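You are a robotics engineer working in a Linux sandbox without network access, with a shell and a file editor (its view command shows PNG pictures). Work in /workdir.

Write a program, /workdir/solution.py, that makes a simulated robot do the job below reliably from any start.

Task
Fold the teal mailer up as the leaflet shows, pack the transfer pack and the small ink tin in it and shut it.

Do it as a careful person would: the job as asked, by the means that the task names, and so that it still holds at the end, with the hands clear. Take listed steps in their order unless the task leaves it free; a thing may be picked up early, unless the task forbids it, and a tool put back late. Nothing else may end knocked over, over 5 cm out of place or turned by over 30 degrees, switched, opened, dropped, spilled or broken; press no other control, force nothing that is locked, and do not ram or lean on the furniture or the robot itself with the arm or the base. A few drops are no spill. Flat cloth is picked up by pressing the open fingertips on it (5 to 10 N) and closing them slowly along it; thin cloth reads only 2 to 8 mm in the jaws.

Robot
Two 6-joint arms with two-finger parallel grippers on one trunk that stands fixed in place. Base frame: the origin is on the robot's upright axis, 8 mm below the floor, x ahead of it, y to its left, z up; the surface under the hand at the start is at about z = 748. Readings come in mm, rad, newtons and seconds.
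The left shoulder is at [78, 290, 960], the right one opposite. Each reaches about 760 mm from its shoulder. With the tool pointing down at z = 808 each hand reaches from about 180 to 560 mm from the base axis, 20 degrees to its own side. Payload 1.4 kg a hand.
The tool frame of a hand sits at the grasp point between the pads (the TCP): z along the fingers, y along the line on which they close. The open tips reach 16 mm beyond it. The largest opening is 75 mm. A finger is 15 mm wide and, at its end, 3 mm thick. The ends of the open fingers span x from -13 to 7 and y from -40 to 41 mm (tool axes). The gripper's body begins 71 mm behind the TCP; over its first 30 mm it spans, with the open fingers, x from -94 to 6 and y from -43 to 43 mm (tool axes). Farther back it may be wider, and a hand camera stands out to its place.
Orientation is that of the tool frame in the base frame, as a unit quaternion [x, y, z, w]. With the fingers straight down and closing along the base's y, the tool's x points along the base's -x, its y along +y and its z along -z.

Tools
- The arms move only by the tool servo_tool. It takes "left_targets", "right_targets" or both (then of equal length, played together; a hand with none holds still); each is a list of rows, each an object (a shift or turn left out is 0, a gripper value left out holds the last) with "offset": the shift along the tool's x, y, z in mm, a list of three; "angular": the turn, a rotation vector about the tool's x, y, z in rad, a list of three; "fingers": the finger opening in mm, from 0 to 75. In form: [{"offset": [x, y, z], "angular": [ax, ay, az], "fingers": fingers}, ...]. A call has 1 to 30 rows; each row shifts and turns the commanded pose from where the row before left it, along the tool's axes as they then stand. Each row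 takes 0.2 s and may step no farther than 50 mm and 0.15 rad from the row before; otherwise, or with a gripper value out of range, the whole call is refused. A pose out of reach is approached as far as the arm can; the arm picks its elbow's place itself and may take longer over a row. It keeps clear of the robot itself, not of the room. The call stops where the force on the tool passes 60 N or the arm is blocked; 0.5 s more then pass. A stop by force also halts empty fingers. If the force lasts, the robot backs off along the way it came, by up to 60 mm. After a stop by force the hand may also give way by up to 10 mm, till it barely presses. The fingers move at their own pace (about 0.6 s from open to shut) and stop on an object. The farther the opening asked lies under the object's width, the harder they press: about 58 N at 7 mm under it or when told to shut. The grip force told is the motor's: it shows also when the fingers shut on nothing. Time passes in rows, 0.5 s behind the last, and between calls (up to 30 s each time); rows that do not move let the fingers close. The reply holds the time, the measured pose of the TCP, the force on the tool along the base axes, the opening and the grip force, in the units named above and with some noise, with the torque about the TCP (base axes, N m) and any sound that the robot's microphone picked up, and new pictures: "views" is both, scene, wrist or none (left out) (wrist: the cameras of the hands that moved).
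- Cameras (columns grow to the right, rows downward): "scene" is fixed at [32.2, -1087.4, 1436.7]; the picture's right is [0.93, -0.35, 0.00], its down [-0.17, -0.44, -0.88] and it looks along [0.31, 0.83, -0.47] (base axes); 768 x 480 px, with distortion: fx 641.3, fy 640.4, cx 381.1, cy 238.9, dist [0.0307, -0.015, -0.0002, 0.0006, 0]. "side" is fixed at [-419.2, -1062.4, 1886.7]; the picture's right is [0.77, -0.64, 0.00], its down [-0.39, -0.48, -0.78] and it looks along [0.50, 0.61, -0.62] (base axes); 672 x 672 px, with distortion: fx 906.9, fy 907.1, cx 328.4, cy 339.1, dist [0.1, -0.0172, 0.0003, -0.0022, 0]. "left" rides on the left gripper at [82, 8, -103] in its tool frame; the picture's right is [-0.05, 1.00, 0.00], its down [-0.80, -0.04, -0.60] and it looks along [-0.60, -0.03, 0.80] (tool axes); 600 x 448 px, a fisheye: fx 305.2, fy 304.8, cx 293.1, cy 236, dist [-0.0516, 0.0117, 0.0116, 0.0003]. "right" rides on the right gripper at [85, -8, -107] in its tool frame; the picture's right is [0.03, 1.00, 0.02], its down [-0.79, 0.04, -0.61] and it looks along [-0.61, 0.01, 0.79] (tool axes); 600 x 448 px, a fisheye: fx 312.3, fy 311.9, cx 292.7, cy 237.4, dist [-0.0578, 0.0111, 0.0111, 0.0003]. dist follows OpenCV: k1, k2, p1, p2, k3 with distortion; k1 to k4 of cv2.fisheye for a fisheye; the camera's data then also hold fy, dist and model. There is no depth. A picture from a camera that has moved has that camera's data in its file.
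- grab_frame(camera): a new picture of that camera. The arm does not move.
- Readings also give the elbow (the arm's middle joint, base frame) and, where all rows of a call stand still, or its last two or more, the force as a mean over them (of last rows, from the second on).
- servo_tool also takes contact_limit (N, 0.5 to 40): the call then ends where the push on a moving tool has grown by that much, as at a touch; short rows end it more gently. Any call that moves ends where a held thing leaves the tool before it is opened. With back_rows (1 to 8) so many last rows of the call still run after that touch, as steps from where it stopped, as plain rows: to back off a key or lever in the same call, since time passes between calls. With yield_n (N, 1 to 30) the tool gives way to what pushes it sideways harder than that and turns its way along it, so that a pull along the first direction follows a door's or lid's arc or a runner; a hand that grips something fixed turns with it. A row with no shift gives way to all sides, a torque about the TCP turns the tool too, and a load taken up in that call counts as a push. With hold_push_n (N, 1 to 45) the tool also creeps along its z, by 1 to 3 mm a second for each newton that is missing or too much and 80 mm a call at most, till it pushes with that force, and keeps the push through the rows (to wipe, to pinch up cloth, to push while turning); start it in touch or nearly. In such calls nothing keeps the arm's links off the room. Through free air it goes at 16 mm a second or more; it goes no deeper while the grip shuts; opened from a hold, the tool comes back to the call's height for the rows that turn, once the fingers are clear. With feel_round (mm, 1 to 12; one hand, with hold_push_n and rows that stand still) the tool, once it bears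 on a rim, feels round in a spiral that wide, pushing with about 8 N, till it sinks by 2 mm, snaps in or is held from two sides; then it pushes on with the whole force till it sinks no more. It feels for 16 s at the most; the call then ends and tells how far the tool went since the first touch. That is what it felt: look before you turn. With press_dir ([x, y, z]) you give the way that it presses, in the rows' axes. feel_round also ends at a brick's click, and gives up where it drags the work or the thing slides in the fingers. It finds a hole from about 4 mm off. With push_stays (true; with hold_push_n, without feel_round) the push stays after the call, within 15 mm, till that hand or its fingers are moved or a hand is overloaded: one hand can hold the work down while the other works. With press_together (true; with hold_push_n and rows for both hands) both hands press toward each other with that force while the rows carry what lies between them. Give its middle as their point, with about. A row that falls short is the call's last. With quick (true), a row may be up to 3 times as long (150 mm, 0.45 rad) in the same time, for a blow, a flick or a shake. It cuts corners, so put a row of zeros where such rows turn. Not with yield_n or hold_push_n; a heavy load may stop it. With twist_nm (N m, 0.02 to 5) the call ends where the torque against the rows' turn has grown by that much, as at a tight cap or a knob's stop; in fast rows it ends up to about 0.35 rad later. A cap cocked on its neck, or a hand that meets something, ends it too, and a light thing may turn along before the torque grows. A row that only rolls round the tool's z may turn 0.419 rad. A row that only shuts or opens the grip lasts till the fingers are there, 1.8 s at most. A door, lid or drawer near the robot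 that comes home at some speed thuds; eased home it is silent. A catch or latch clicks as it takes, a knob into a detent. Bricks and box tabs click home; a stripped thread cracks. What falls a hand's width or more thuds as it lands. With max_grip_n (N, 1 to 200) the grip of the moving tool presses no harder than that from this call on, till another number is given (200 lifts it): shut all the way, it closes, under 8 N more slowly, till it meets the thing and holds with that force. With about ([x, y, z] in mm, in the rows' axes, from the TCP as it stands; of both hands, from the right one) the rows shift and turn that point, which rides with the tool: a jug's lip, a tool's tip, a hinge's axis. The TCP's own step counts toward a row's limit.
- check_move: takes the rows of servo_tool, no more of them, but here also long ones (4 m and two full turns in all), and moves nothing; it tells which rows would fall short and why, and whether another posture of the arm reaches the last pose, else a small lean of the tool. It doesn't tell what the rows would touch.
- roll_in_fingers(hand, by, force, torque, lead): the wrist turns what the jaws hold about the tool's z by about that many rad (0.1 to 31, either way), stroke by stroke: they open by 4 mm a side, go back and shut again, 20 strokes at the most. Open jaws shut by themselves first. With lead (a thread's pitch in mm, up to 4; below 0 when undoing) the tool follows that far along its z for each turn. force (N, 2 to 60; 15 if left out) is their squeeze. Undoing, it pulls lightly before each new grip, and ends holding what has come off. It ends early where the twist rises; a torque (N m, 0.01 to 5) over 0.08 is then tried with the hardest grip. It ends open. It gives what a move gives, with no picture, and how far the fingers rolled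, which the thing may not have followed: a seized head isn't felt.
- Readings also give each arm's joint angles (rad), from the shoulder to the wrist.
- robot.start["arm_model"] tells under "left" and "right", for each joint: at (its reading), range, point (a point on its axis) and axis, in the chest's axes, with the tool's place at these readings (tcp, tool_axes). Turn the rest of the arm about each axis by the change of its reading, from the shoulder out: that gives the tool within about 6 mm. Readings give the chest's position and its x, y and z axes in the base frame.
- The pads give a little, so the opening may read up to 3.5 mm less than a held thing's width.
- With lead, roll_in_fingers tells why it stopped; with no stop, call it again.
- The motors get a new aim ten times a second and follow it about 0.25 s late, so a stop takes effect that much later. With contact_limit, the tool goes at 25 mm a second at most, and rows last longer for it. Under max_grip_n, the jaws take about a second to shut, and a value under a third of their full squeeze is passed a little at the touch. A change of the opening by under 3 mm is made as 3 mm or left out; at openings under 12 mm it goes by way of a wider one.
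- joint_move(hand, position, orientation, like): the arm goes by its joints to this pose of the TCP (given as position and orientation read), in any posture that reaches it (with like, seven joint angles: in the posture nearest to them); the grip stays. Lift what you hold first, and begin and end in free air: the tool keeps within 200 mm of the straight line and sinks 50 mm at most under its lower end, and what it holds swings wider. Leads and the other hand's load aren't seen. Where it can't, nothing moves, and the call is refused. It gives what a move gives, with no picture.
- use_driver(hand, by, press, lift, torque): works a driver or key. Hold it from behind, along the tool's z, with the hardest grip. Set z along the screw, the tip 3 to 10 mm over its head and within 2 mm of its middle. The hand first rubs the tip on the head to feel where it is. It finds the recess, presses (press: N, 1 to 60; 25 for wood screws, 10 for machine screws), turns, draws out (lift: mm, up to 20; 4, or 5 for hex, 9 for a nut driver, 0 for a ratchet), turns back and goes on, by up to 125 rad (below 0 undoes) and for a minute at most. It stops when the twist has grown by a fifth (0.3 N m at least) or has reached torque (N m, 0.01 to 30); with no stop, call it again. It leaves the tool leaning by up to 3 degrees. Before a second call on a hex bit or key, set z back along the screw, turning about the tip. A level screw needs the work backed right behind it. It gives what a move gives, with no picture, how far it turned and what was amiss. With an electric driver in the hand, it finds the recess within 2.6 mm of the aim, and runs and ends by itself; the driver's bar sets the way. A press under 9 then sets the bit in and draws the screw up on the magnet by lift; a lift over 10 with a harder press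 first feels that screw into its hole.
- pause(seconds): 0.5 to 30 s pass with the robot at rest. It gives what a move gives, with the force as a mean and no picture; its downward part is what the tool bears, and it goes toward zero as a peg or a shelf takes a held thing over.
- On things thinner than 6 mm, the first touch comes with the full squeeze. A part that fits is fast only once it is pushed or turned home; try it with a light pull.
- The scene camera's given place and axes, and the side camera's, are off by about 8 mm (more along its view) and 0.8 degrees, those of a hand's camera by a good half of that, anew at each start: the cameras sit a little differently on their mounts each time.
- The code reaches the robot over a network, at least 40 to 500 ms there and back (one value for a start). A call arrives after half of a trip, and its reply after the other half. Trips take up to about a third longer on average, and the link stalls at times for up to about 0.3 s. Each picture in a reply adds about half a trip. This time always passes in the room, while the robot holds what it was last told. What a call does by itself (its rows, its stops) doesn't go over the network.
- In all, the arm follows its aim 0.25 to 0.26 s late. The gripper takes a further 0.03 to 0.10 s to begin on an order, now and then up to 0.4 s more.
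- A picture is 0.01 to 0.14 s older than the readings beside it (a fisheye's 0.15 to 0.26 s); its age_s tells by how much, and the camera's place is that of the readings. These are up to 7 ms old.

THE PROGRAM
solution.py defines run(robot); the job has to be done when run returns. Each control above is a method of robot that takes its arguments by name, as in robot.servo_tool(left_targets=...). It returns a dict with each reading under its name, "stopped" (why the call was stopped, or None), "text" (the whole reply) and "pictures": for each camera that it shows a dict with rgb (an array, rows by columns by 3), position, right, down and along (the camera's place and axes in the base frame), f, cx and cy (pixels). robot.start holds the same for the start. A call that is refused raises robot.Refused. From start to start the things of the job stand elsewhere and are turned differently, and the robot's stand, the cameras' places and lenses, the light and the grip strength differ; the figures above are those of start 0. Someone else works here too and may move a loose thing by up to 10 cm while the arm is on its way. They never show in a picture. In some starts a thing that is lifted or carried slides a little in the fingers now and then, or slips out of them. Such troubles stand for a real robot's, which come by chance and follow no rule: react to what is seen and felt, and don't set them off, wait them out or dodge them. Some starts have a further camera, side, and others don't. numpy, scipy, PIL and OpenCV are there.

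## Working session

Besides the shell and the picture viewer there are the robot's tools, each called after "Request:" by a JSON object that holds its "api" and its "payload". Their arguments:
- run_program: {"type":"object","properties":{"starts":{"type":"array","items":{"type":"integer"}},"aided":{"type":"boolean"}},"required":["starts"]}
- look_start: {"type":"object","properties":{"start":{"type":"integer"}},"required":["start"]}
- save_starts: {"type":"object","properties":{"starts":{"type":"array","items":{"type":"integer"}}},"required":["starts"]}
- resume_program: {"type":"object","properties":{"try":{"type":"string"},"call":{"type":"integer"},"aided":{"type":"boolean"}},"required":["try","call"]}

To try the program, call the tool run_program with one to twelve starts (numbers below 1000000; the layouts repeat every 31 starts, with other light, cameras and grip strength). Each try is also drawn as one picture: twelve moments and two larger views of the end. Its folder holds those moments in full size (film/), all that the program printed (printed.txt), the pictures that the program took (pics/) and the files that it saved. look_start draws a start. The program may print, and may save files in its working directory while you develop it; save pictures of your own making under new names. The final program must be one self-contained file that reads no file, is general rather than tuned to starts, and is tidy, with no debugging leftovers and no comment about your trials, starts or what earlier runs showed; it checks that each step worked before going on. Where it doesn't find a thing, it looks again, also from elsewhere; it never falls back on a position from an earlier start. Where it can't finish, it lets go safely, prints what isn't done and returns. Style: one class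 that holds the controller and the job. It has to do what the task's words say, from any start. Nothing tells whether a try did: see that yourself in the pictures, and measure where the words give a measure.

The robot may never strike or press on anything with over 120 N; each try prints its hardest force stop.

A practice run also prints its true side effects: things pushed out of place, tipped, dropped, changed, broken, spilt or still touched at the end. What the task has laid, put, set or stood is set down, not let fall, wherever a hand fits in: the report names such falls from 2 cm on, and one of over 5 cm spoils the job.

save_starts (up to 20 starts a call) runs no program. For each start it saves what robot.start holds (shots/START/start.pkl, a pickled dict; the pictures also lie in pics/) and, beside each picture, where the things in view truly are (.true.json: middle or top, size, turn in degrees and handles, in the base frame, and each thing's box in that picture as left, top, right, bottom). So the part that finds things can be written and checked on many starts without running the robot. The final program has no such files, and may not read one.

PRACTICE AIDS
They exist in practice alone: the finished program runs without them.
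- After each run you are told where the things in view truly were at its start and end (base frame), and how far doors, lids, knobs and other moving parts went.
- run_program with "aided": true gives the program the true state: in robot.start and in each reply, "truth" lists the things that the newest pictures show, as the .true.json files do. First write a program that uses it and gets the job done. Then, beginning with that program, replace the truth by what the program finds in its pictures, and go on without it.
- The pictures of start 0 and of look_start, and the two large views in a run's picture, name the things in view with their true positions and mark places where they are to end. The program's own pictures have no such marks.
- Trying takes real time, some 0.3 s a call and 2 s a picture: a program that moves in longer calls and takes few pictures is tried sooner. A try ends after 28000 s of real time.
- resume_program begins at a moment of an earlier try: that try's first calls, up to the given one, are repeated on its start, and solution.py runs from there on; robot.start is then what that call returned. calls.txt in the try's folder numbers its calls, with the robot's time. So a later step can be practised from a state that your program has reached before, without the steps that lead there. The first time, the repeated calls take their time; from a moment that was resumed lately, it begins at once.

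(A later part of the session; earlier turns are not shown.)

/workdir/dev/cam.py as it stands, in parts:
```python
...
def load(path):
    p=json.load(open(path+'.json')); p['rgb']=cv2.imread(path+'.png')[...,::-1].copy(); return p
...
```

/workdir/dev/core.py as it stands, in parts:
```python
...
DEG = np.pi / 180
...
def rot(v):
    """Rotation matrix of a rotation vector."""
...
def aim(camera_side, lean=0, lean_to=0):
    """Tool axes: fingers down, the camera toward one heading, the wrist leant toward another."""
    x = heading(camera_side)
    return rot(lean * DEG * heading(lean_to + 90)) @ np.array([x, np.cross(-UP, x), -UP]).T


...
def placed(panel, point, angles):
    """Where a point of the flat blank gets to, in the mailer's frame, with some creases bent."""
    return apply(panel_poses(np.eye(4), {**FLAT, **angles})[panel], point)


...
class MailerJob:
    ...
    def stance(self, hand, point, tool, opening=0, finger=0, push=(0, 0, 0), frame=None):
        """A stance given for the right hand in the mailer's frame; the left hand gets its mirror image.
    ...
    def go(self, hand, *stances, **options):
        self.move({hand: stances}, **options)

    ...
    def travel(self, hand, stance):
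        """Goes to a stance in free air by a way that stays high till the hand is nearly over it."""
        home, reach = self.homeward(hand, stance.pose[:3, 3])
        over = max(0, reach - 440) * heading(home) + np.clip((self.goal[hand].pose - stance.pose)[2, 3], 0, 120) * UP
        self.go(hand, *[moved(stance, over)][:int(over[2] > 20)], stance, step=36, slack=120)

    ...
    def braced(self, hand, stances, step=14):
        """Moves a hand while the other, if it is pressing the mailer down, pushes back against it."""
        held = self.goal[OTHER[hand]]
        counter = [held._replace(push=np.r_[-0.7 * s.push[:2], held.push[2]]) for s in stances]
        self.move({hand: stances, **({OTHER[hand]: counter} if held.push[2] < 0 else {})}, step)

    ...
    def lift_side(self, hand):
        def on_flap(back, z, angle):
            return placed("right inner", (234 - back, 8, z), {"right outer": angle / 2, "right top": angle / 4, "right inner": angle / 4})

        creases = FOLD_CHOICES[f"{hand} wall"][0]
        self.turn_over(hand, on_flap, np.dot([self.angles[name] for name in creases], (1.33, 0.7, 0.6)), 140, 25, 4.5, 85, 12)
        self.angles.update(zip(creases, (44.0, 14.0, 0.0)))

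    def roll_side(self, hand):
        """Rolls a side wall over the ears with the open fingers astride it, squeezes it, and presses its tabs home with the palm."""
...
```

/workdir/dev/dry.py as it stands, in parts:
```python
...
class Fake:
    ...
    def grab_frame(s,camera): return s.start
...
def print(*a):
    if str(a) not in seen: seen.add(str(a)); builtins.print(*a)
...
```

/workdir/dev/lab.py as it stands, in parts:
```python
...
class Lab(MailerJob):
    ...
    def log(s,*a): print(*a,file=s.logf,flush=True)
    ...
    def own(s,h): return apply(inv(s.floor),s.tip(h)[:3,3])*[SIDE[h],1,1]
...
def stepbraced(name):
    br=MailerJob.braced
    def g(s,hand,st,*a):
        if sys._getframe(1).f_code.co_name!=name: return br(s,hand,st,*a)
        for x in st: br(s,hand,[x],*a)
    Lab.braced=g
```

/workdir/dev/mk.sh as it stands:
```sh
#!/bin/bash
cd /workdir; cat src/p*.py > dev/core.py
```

View /workdir/v/a.png

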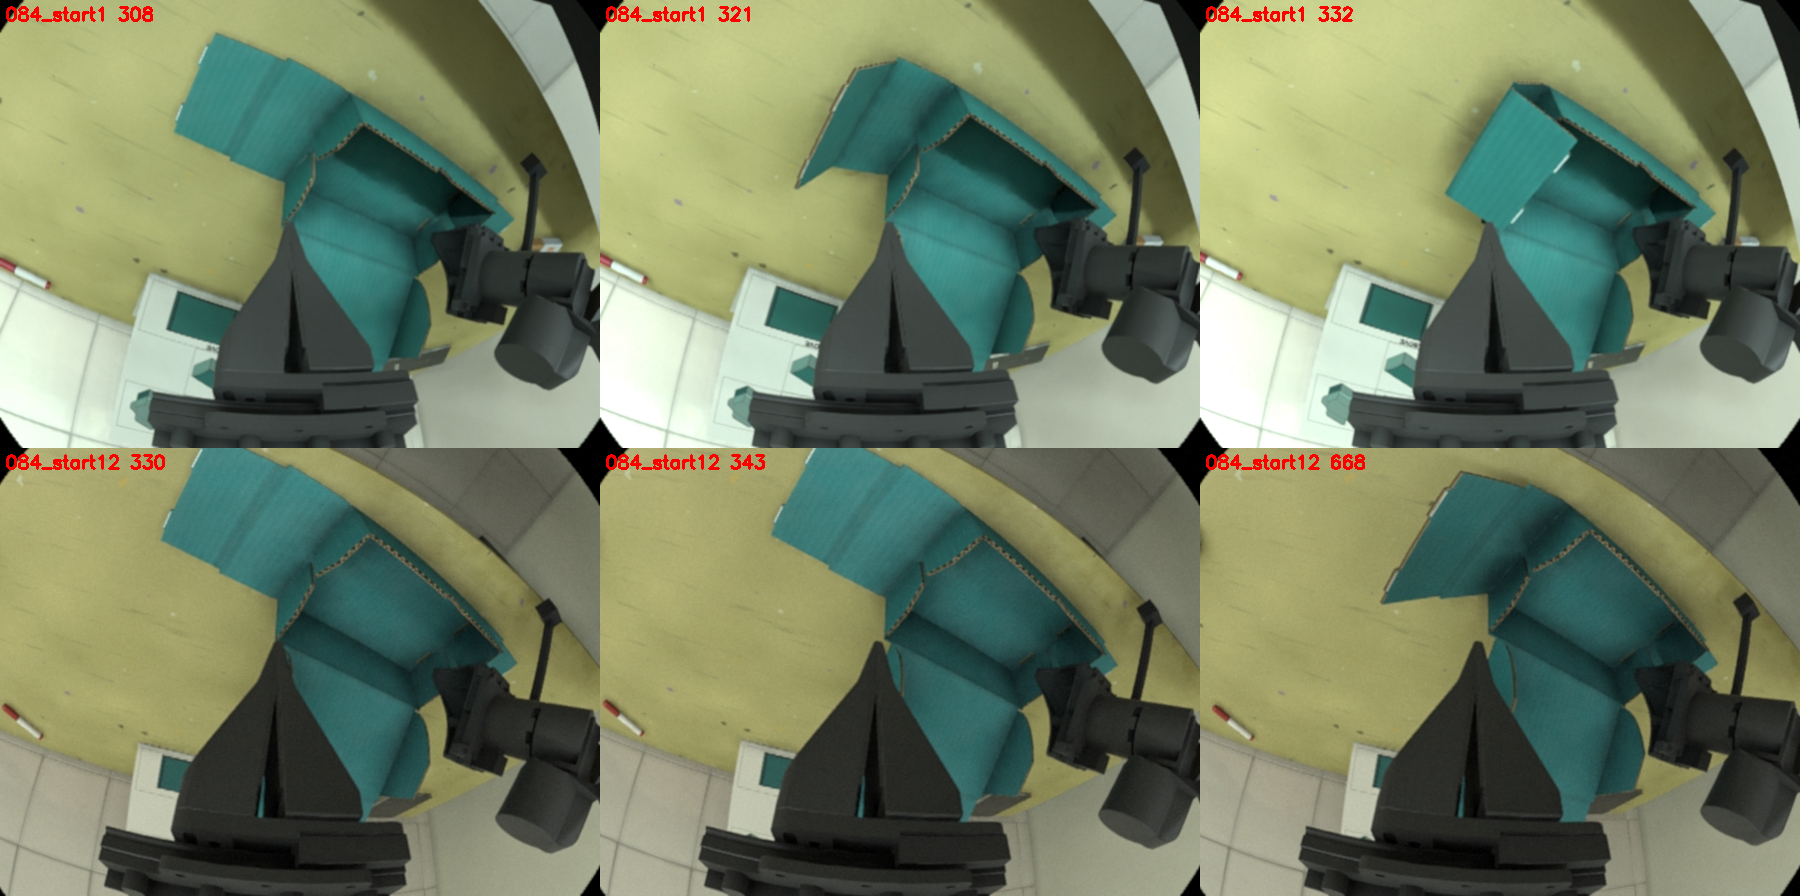

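```bash
cd /workdir && cat > solution.py <<'EOF'
import sys; sys.path.insert(0,'/workdir/dev')
from lab import *
@guarded
def run(robot):
    R,L='right','left'
    if robot.start['clock']<1 or abs(robot.start['clock']-pickle.load(open('/workdir/runs/084_start1/c321.pkl','rb'))['reply']['clock'])<1:
        s=Lab(robot,'084_start1/c321'); s.auto=('scene',R); s.show=(2,3,4,6)
        s.roll_side(R)
    else:
        s=Lab(robot,'084_start12/c330'); s.auto=('scene',R); s.show=(2,5,8,9); s.zoom=260; stepbraced('pry')
        s.lift_side(R)
EOF
python3 dev/dry.py 2>&1 | grep -v card
```

```text
dry done
```

Request:
{"api": "resume_program", "payload": {"try": "084_start1", "call": 321, "aided": true}}

```text
start 1: the program ran to its end; ended at 577 s after 24 calls; force stops 0; side effects: order box left back ear is still touched; order box left front ear is still touched; picture: runs/085_start1/film.png
truly, at the start (base frame, mm): teal mailer middle [438.0, 12.0, 742.0], turned -17.0 degrees; transfer pack middle [320.0, 368.0, 749.0], turned -56.0 degrees; teal mailer inside top [440.0, 15.0, 744.0], turned -17.0 degrees; small ink tin middle [298.0, -359.0, 750.0], turned -142.0 degrees; teal mailer left back ear middle [344.0, 137.0, 742.0], turned to 0.0 degrees (shut 90.0, open 0.0); teal mailer left wall top middle [276.0, 62.0, 742.0], turned to 0.0 degrees (shut 90.0, open 0.0); teal mailer left outer wall middle [310.0, 52.0, 742.0], turned to 0.0 degrees (shut 90.0, open 0.0); teal mailer left inner wall middle [244.0, 73.0, 742.0], turned to 0.0 degrees (shut 90.0, open 0.0); teal mailer left lid wing middle [384.0, 223.0, 742.0], turned to 0.0 degrees (shut 90.0, open 0.0); teal mailer left front ear middle [289.0, -38.0, 742.0], turned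 to -0.0 degrees (shut 90.0, open 0.0); teal mailer back wall middle [466.0, 100.0, 742.0], turned to -0.0 degrees (shut 90.0, open 0.0); teal mailer front wall middle [411.0, -77.0, 742.0], turned to 0.0 degrees (shut 90.0, open 0.0); teal mailer lid middle [494.0, 188.0, 742.0], turned to -0.0 degrees (shut 90.0, open 0.0); teal mailer tuck flap middle [520.0, 271.0, 742.0], turned to -0.0 degrees (shut 90.0, open 0.0); teal mailer right back ear middle [587.0, 61.0, 742.0], turned to 0.0 degrees (shut 90.0, open 0.0); teal mailer right front ear middle [532.0, -114.0, 742.0], turned to -0.0 degrees (shut 90.0, open 0.0)
truly, at the end (base frame, mm): teal mailer middle [407.0, 3.0, 742.0], turned -81.0 degrees; transfer pack middle [320.0, 368.0, 749.0], turned -56.0 degrees; teal mailer inside top [411.0, 3.0, 744.0], turned -81.0 degrees; small ink tin middle [298.0, -359.0, 750.0], turned -142.0 degrees; teal mailer left back ear middle [429.0, 108.0, 776.0], turned to 87.8 degrees (shut 90.0, open 0.0); teal mailer left front ear middle [357.0, 100.0, 772.0], turned to 81.7 degrees (shut 90.0, open 0.0); teal mailer left outer wall middle [386.0, 136.0, 743.0], turned to 0.7 degrees (shut 90.0, open 0.0); teal mailer right inner wall middle [425.0, -109.0, 810.0], turned to 67.1 degrees (shut 90.0, open 0.0); teal mailer right front ear middle [390.0, -102.0, 772.0], turned to 87.7 degrees (shut 90.0, open 0.0); teal mailer right wall top middle [430.0, -138.0, 795.0], turned to 39.8 degrees (shut 90.0, open 0.0); teal mailer left wall top middle [381.0, 171.0, 743.0], turned to -0.0 degrees (shut 90.0, open 0.0); teal mailer right outer wall middle [427.0, -119.0, 767.0], turned to 51.4 degrees (shut 90.0, open 0.0); teal mailer right back ear middle [461.0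, -91.0, 776.0], turned to 88.1 degrees (shut 90.0, open 0.0); teal mailer left inner wall middle [375.0, 204.0, 744.0], turned to -0.0 degrees (shut 90.0, open 0.0); teal mailer back wall middle [472.0, 13.0, 774.0], turned to 82.4 degrees (shut 90.0, open 0.0); teal mailer left lid wing middle [483.0, 106.0, 866.0], turned to 94.6 degrees (shut 90.0, open 0.0)
truly, parts that move: teal mailer left back ear turns from 90 (shut) to 0 (open) degrees: 0 at the start, 0 to 172 on the way, 87.8 at the end; teal mailer left wall top turns from 90 (shut) to 0 (open) degrees: 0 at the start, 0 to 0 on the way, -0 at the end; teal mailer left outer wall turns from 90 (shut) to 0 (open) degrees: 0 at the start, 0 to 1.3 on the way, 0.7 at the end; teal mailer left inner wall turns from 90 (shut) to 0 (open) degrees: 0 at the start, 0 to 0 on the way, -0 at the end; teal mailer left lid wing turns from 90 (shut) to 0 (open) degrees: 0 at the start, 0 to 172 on the way, 94.6 at the end; teal mailer left front ear turns from 90 (shut) to 0 (open) degrees: -0 at the start, -73.4 to 161.3 on the way, 81.7 at the end; teal mailer back wall turns from 90 (shut) to 0 (open) degrees: -0 at the start, -0 to 83.2 on the way, 82.4 at the end; teal mailer front wall turns from 90 (shut) to 0 (open) degrees: 0 at the start, 0 to 159.7 on the way, 90.5 at the end
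```

Request:
{"api": "resume_program", "payload": {"try": "084_start12", "call": 330, "aided": true}}

```text
start 12: the program ran to its end; ended at 667 s after 60 calls; force stops 0; side effects: order box left front ear is still touched; order box left back ear is still touched; picture: runs/086_start12/film.png
truly, at the start (base frame, mm): teal mailer middle [480.0, 30.0, 739.0], turned -135.0 degrees; transfer pack middle [454.0, 385.0, 748.0], turned 54.0 degrees; teal mailer inside top [482.0, 27.0, 741.0], turned -135.0 degrees; small ink tin middle [559.0, -481.0, 746.0], turned 68.0 degrees; teal mailer right inner wall middle [336.0, -116.0, 739.0], turned to 0.0 degrees (shut 90.0, open 0.0); teal mailer left front ear middle [504.0, 185.0, 739.0], turned to -0.0 degrees (shut 90.0, open 0.0)
truly, at the end (base frame, mm): teal mailer middle [410.0, 11.0, 740.0], turned -90.0 degrees; transfer pack middle [454.0, 385.0, 748.0], turned 54.0 degrees; teal mailer inside top [414.0, 11.0, 741.0], turned -90.0 degrees; small ink tin middle [559.0, -481.0, 746.0], turned 68.0 degrees; teal mailer left back ear middle [445.0, 111.0, 769.0], turned to 89.2 degrees (shut 90.0, open 0.0); teal mailer left front ear middle [376.0, 112.0, 771.0], turned to 88.2 degrees (shut 90.0, open 0.0); teal mailer left outer wall middle [411.0, 146.0, 740.0], turned to 0.2 degrees (shut 90.0, open 0.0); teal mailer left wall top middle [412.0, 180.0, 740.0], turned to 0.0 degrees (shut 90.0, open 0.0); teal mailer left lid wing middle [494.0, 100.0, 864.0], turned to 93.6 degrees (shut 90.0, open 0.0); teal mailer back wall middle [471.0, 10.0, 771.0], turned to 90.8 degrees (shut 90.0, open 0.0); teal mailer left inner wall middle [412.0, 215.0, 740.0],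 turned to -0.0 degrees (shut 90.0, open 0.0); teal mailer right lid wing middle [493.0, -80.0, 864.0], turned to 94.4 degrees (shut 90.0, open 0.0); teal mailer front wall middle [348.0, 11.0, 771.0], turned to 87.8 degrees (shut 90.0, open 0.0); teal mailer right wall top middle [409.0, -159.0, 740.0], turned to 0.0 degrees (shut 90.0, open 0.0); teal mailer right inner wall middle [409.0, -194.0, 741.0], turned to 0.2 degrees (shut 90.0, open 0.0); teal mailer right front ear middle [374.0, -91.0, 771.0], turned to 86.1 degrees (shut 90.0, open 0.0)
truly, parts that move: teal mailer right inner wall turns from 90 (shut) to 0 (open) degrees: 0 at the start, 0 to 3.3 on the way, 0.2 at the end; teal mailer left front ear turns from 90 (shut) to 0 (open) degrees: -0 at the start, -68.9 to 162.1 on the way, 88.2 at the end; teal mailer right front ear turns from 90 (shut) to 0 (open) degrees: -0 at the start, -69.1 to 162.3 on the way, 86.1 at the end; teal mailer front wall turns from 90 (shut) to 0 (open) degrees: 0 at the start, 0 to 158.4 on the way, 87.8 at the end; teal mailer right outer wall turns from 90 (shut) to 0 (open) degrees: 0 at the start, 0 to 5.6 on the way, 0.8 at the end; teal mailer right wall top turns from 90 (shut) to 0 (open) degrees: 0 at the start, 0 to 3.7 on the way, 0 at the end; teal mailer right back ear turns from 90 (shut) to 0 (open) degrees: 0 at the start, 0 to 172 on the way, 89.8 at the end; teal mailer left outer wall turns from 90 (shut) to 0 (open) degrees: 0 at the start, 0 to 0.2 on the way, 0.2 at the end
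```

```bash
cd /workdir && ./L 2 | sed -E 's/ l\[[^r]* r\[/ r[/'
```

```text
085_start1
1 roll_side | B=82 F=90 lid=-33 Lbe=89 Lfe=84 Lw=95 Ro=21 Rt=39 Ri=3 | box[1 0 0] yaw-1 r[252 -5 36] e[1 1 -2] f[0 0 1] w50
2 braced | Rbe=92 Rfe=90 Ro=90 Rt=63 Ri=8 | box[1 0 -1] yaw-1 r[81 -8 65] e[-1 -2 -3] f[6 -3 0] w62
3 braced | Rt=66 Ri=96 | box[0 1 -1] r[91 20 15] e[-2 -2 -1] f[0 -4 6] w30 g2
4 braced | Lfe=82 Rbe=90 Ri=114 | box[0 3 0] yaw1 r[98 25 17] e[-3 3 2] f[1 2 1] w9 g52
5 roll_side | | box[0 2 0] yaw1 r[100 20 10] e[0 -2 -2] f[-3 1 25] w9 g8
6 roll_side | Lbe=88 Rt=71 Ri=100 | box[0 2 -1] yaw1 r[96 20 10] e[-4 -2 -2] f[-3 -2 23] w18
7 withdraw | Rt=67 Ri=105 | box[0 2 -1] yaw1 r[98 27 17] e[-2 5 5] f[1 -2 2] w18 g1
8 withdraw | Rbe=88 Rfe=88 Ro=51 Rt=40 Ri=67 | box[0 2 -1] yaw1 r[99 -31 85] e[-1 2 1] f[-1 2 -1] w39
086_start12
1 travel | B=90 Lbe=88 Lfe=86 Lw=94 Rbe=90 Rfe=86 | box[1 1 0] r[209 7 31] e[1 -1 0] f[0 0 2] w60
2 pry | | box[1 1 0] r[209 6 3] e[1 -2 2] f[-1 0 9] w60
3 braced | | box[1 1 0] r[207 6 3] e[3 -2 1] f[3 -5 8] w60
4 braced | | box[1 1 -1] r[206 6 3] e[2 -2 2] f[3 -3 7] w60 g2
5 braced | | box[1 1 0] r[205 6 3] e[1 -2 2] f[3 -2 6] w60 g2
6 braced | | box[1 1 0] r[204 6 3] e[0 -2 2] f[3 -2 5] w60
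7 braced | Ro=6 Rt=4 Ri=3 | box[0 1 -1] r[199 5 25] e[-3 -3 0] f[2 3 -3] w60 g1
8 braced | Ro=-0 Rt=0 Ri=0 | box[1 1 -1] r[181 14 59] e[-14 6 11] f[1 -2 -2] w60
9 braced | Rw=94 | box[1 1 -1] r[160 11 87] e[-13 3 7] f[-1 3 -1] w60
10 braced | F=88 | box[1 1 -1] r[118 6 112] e[-10 -2 1] f[2 -3 0] w60
11 braced | | box[1 1 -1] r[119 7 112] e[-10 -1 1] f[0 1 1] w60
12 braced | | box[1 1 -1] r[173 8 80] e[-1 0 0] f[-1 0 0] w60
13 braced | | box[1 1 -1] r[199 7 61] e[0 -1 -2] f[0 0 1] w60
14 turn_over | | box[1 1 -1] r[198 6 9] e[0 -2 -2] f[2 -4 2] w70
15 braced | | box[1 1 -1] r[167 7 70] e[-5 -1 2] f[0 0 -1] w70
16 braced | Lfe=88 | box[1 1 0] r[128 8 103] e[-4 0 3] f[0 2 -1] w59
17 braced | | box[1 1 0] r[96 6 112] e[-3 -2 3] f[1 -1 1] w32
18 braced | | box[0 1 0] r[76 0 98] e[-2 -8 -5] f[0 0 1] w25
19 braced | | box[0 1 0] r[176 7 64] e[0 -1 0] f[-1 1 2] w70
20 turn_over | | box[0 1 0] r[178 6 116] e[2 -2 2] f[0 0 -2] w70
```

```bash
cd /workdir && cat > solution.py <<'EOF'
import sys; sys.path.insert(0,'/workdir/dev')
from lab import *
def trial(s,hand,grab,lean,down,step,tilt=5):
    def at(a, out=0, rise=0, inward=0, down=0):
        point = placed("right inner", (234, 8, 0), {"right outer": a / 2, "right top": a / 4, "right inner": a / 4}) + (out, 0, rise - 1.2)
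        return s.stance(hand, point, rot([0, tilt * DEG, 0]) @ aim(-90, lean, -90), 60, -1, (-inward, 0, -down))
    s.travel(hand, at(0, 4, 30))
    s.go(hand, at(0, 4, 3), at(0, 4, down=down), step=10)
    s.braced(hand, [*[at(0, inward=f*grab/3, down=down) for f in (1,2,3)], at(0, inward=grab, down=down/2), at(14,inward=grab), at(30,inward=min(grab,4.5),down=-1)],step)
    if not hasattr(s,'dry'):
        s.truth={}; s.robot.grab_frame(camera=hand); s.log(grab,lean,down,step,tilt,'->',[s.truth.get(f'teal mailer right {n}',{}).get('now') for n in('outer wall','wall top','inner wall')],'g',s.reply[hand+'_grasp_force'],s.own(hand).round())
    s.braced(hand,[at(10),at(10,8,5)])
@guarded
def run(robot):
    s=Lab(robot,'084_start12/c330')
    for t in ((4.5,25,2,14),(4.5,25,2,6),(4.5,10,2,14),(4.5,25,.5,14),(4.5,25,2,14,10),(6,25,2,14),(6,10,2,14),(6,10,.5,14),(7.5,25,2,14),(7.5,10,2,14),(3.5,10,1,14),(4.5,0,2,14)): trial(s,'right',*t)
EOF
python3 dev/dry.py 2>&1 | tail -5; cat > /tmp/a.py <<'EOF'
import sys; sys.path.insert(0,'/workdir/dev')
from lab import *
for run,calls in(('084_start1',(308,321,332,343,354)),('084_start12',(330,343,356,655)),('084_start2',(313,326,339)),('075_start8',(311,324,336))):
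    for c in calls:
        d=pickle.load(open(f'/workdir/runs/{run}/c{c}.pkl','rb')); print(run,c,round(d['angles']['back'],1),d['truth']['teal mailer back wall']['now'],d['truth']['teal mailer']['tilt'],end='; ')
EOF
python3 /tmp/a.py
```

```text
8 dry done
084_start1 308 84.6 81.9 0; 084_start1 321 83.9 81.7 0; 084_start1 332 84.5 82.3 0; 084_start1 343 84.8 82.6 0; 084_start1 354 85.0 82.7 0; 084_start12 330 90.4 90.0 0; 084_start12 343 90.6 90.3 0; 084_start12 356 91.3 90.7 0; 084_start12 655 90.8 91.5 0; 084_start2 313 88.6 88.5 0; 084_start2 326 88.5 88.2 0; 084_start2 339 88.4 88.1 0; 075_start8 311 85.9 85.4 4; 075_start8 324 86.0 85.3 3; 075_start8 336 85.3 84.6 1; 
```

Request:
{"api": "resume_program", "payload": {"try": "084_start12", "call": 330, "aided": true}}

```text
start 12: the program ran to its end; ended at 711 s after 60 calls; force stops 0; side effects: order box left front ear is still touched; order box left back ear is still touched; picture: runs/087_start12/film.png
truly, at the start (base frame, mm): teal mailer middle [480.0, 30.0, 739.0], turned -135.0 degrees; transfer pack middle [454.0, 385.0, 748.0], turned 54.0 degrees; teal mailer inside top [482.0, 27.0, 741.0], turned -135.0 degrees; small ink tin middle [559.0, -481.0, 746.0], turned 68.0 degrees; teal mailer right inner wall middle [336.0, -116.0, 739.0], turned to 0.0 degrees (shut 90.0, open 0.0); teal mailer left front ear middle [504.0, 185.0, 739.0], turned to -0.0 degrees (shut 90.0, open 0.0)
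truly, at the end (base frame, mm): teal mailer middle [406.0, 16.0, 739.0], turned -95.0 degrees; transfer pack middle [454.0, 385.0, 748.0], turned 54.0 degrees; teal mailer inside top [410.0, 15.0, 741.0], turned -95.0 degrees; small ink tin middle [559.0, -481.0, 746.0], turned 68.0 degrees; teal mailer left back ear middle [447.0, 111.0, 769.0], turned to 94.0 degrees (shut 90.0, open 0.0); teal mailer right inner wall middle [390.0, -188.0, 740.0], turned to 0.3 degrees (shut 90.0, open 0.0); teal mailer left front ear middle [379.0, 116.0, 771.0], turned to 94.6 degrees (shut 90.0, open 0.0); teal mailer left outer wall middle [418.0, 150.0, 740.0], turned to 0.1 degrees (shut 90.0, open 0.0); teal mailer right wall top middle [392.0, -154.0, 740.0], turned to 0.1 degrees (shut 90.0, open 0.0); teal mailer left wall top middle [420.0, 185.0, 740.0], turned to -0.0 degrees (shut 90.0, open 0.0); teal mailer right outer wall middle [395.0, -119.0, 739.0], turned to -0.0 degrees (shut 90.0, open 0.0); teal mailer back wall middle [467.0, 11.0, 771.0], turned to 92.2 degrees (shut 90.0, open 0.0); teal mailer left lid wing middle [493.0, 99.0, 864.0], turned to 93.6 degrees (shut 90.0, open 0.0); teal mailer left inner wall middle [423.0, 219.0, 740.0], turned to -0.0 degrees (shut 90.0, open 0.0); teal mailer right back ear middle [431.0, -87.0, 769.0], turned to 89.8 degrees (shut 90.0, open 0.0); teal mailer front wall middle [344.0, 21.0, 771.0], turned to 87.8 degrees (shut 90.0, open 0.0)
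truly, parts that move: teal mailer right inner wall turns from 90 (shut) to 0 (open) degrees: 0 at the start, -0.2 to 9.2 on the way, 0.3 at the end; teal mailer left front ear turns from 90 (shut) to 0 (open) degrees: -0 at the start, -0 to 94.7 on the way, 94.6 at the end; teal mailer left back ear turns from 90 (shut) to 0 (open) degrees: 87.8 at the start, 87.8 to 94.1 on the way, 94 at the end; teal mailer left outer wall turns from 90 (shut) to 0 (open) degrees: 0.2 at the start, 0.1 to 0.2 on the way, 0.1 at the end; teal mailer left wall top turns from 90 (shut) to 0 (open) degrees: 0 at the start, 0 to 0 on the way, -0 at the end; teal mailer left inner wall turns from 90 (shut) to 0 (open) degrees: -0 at the start, -0 to -0 on the way, -0 at the end; teal mailer left lid wing turns from 90 (shut) to 0 (open) degrees: 93.6 at the start, 93.6 to 93.6 on the way, 93.6 at the end; teal mailer back wall turns from 90 (shut) to 0 (open) degrees: 90 at the start, 90 to 92.2 on the way, 92.2 at the end
```

```bash
cd /workdir && ./L
```

```text
087_start12
4.5 25 2 14 5 -> [12.4, 8.7, 7.9] g 1.4 [192 5 50]
4.5 25 2 6 5 -> [13.0, 9.9, 9.0] g 1.0 [190 6 53]
4.5 10 2 14 5 -> [13.4, 9.5, 8.7] g 1.6 [190 5 52]
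4.5 25 0.5 14 5 -> [0.1, -0.2, 0.1] g 0.1 [178 14 60]
4.5 25 2 14 10 -> [0.1, -0.2, 0.1] g 0.1 [179 13 64]
6 25 2 14 5 -> [0.1, -0.2, 0.1] g 0.0 [175 13 57]
6 10 2 14 5 -> [0.1, -0.2, 0.1] g 0.0 [177 12 58]
6 10 0.5 14 5 -> [0.1, -0.2, 0.1] g 0.0 [178 10 56]
7.5 25 2 14 5 -> [0.0, -0.2, 0.1] g 0.1 [177 14 59]
7.5 10 2 14 5 -> [0.1, -0.1, 0.1] g 0.1 [177 9 57]
3.5 10 1 14 5 -> [0.2, -0.1, 0.1] g 0.1 [183 11 55]
4.5 0 2 14 5 -> [12.6, 10.0, 9.2] g 1.1 [190 6 52]
```

```bash
cd /workdir && ls && wc -l src/*.py && cat dev/mk.sh && cat dev/whole.py
```

```text
L
S
dev
pics
runs
shots
solution.py
src
start0
v
  267 src/p1_geometry.py
  299 src/p20_vision.py
   92 src/p21_tracking.py
   51 src/p22_strokes.py
  207 src/p3_motion.py
  138 src/p4_seeing.py
  182 src/p5_placing.py
  344 src/p6_folding.py
  132 src/p7_job.py
 1712 total
#!/bin/bash
cd /workdir; cat src/p*.py > dev/core.py
import sys; sys.path.insert(0,'/workdir/dev')
from lab import *
@guarded
def run(robot):
    Lab(robot).run()
```

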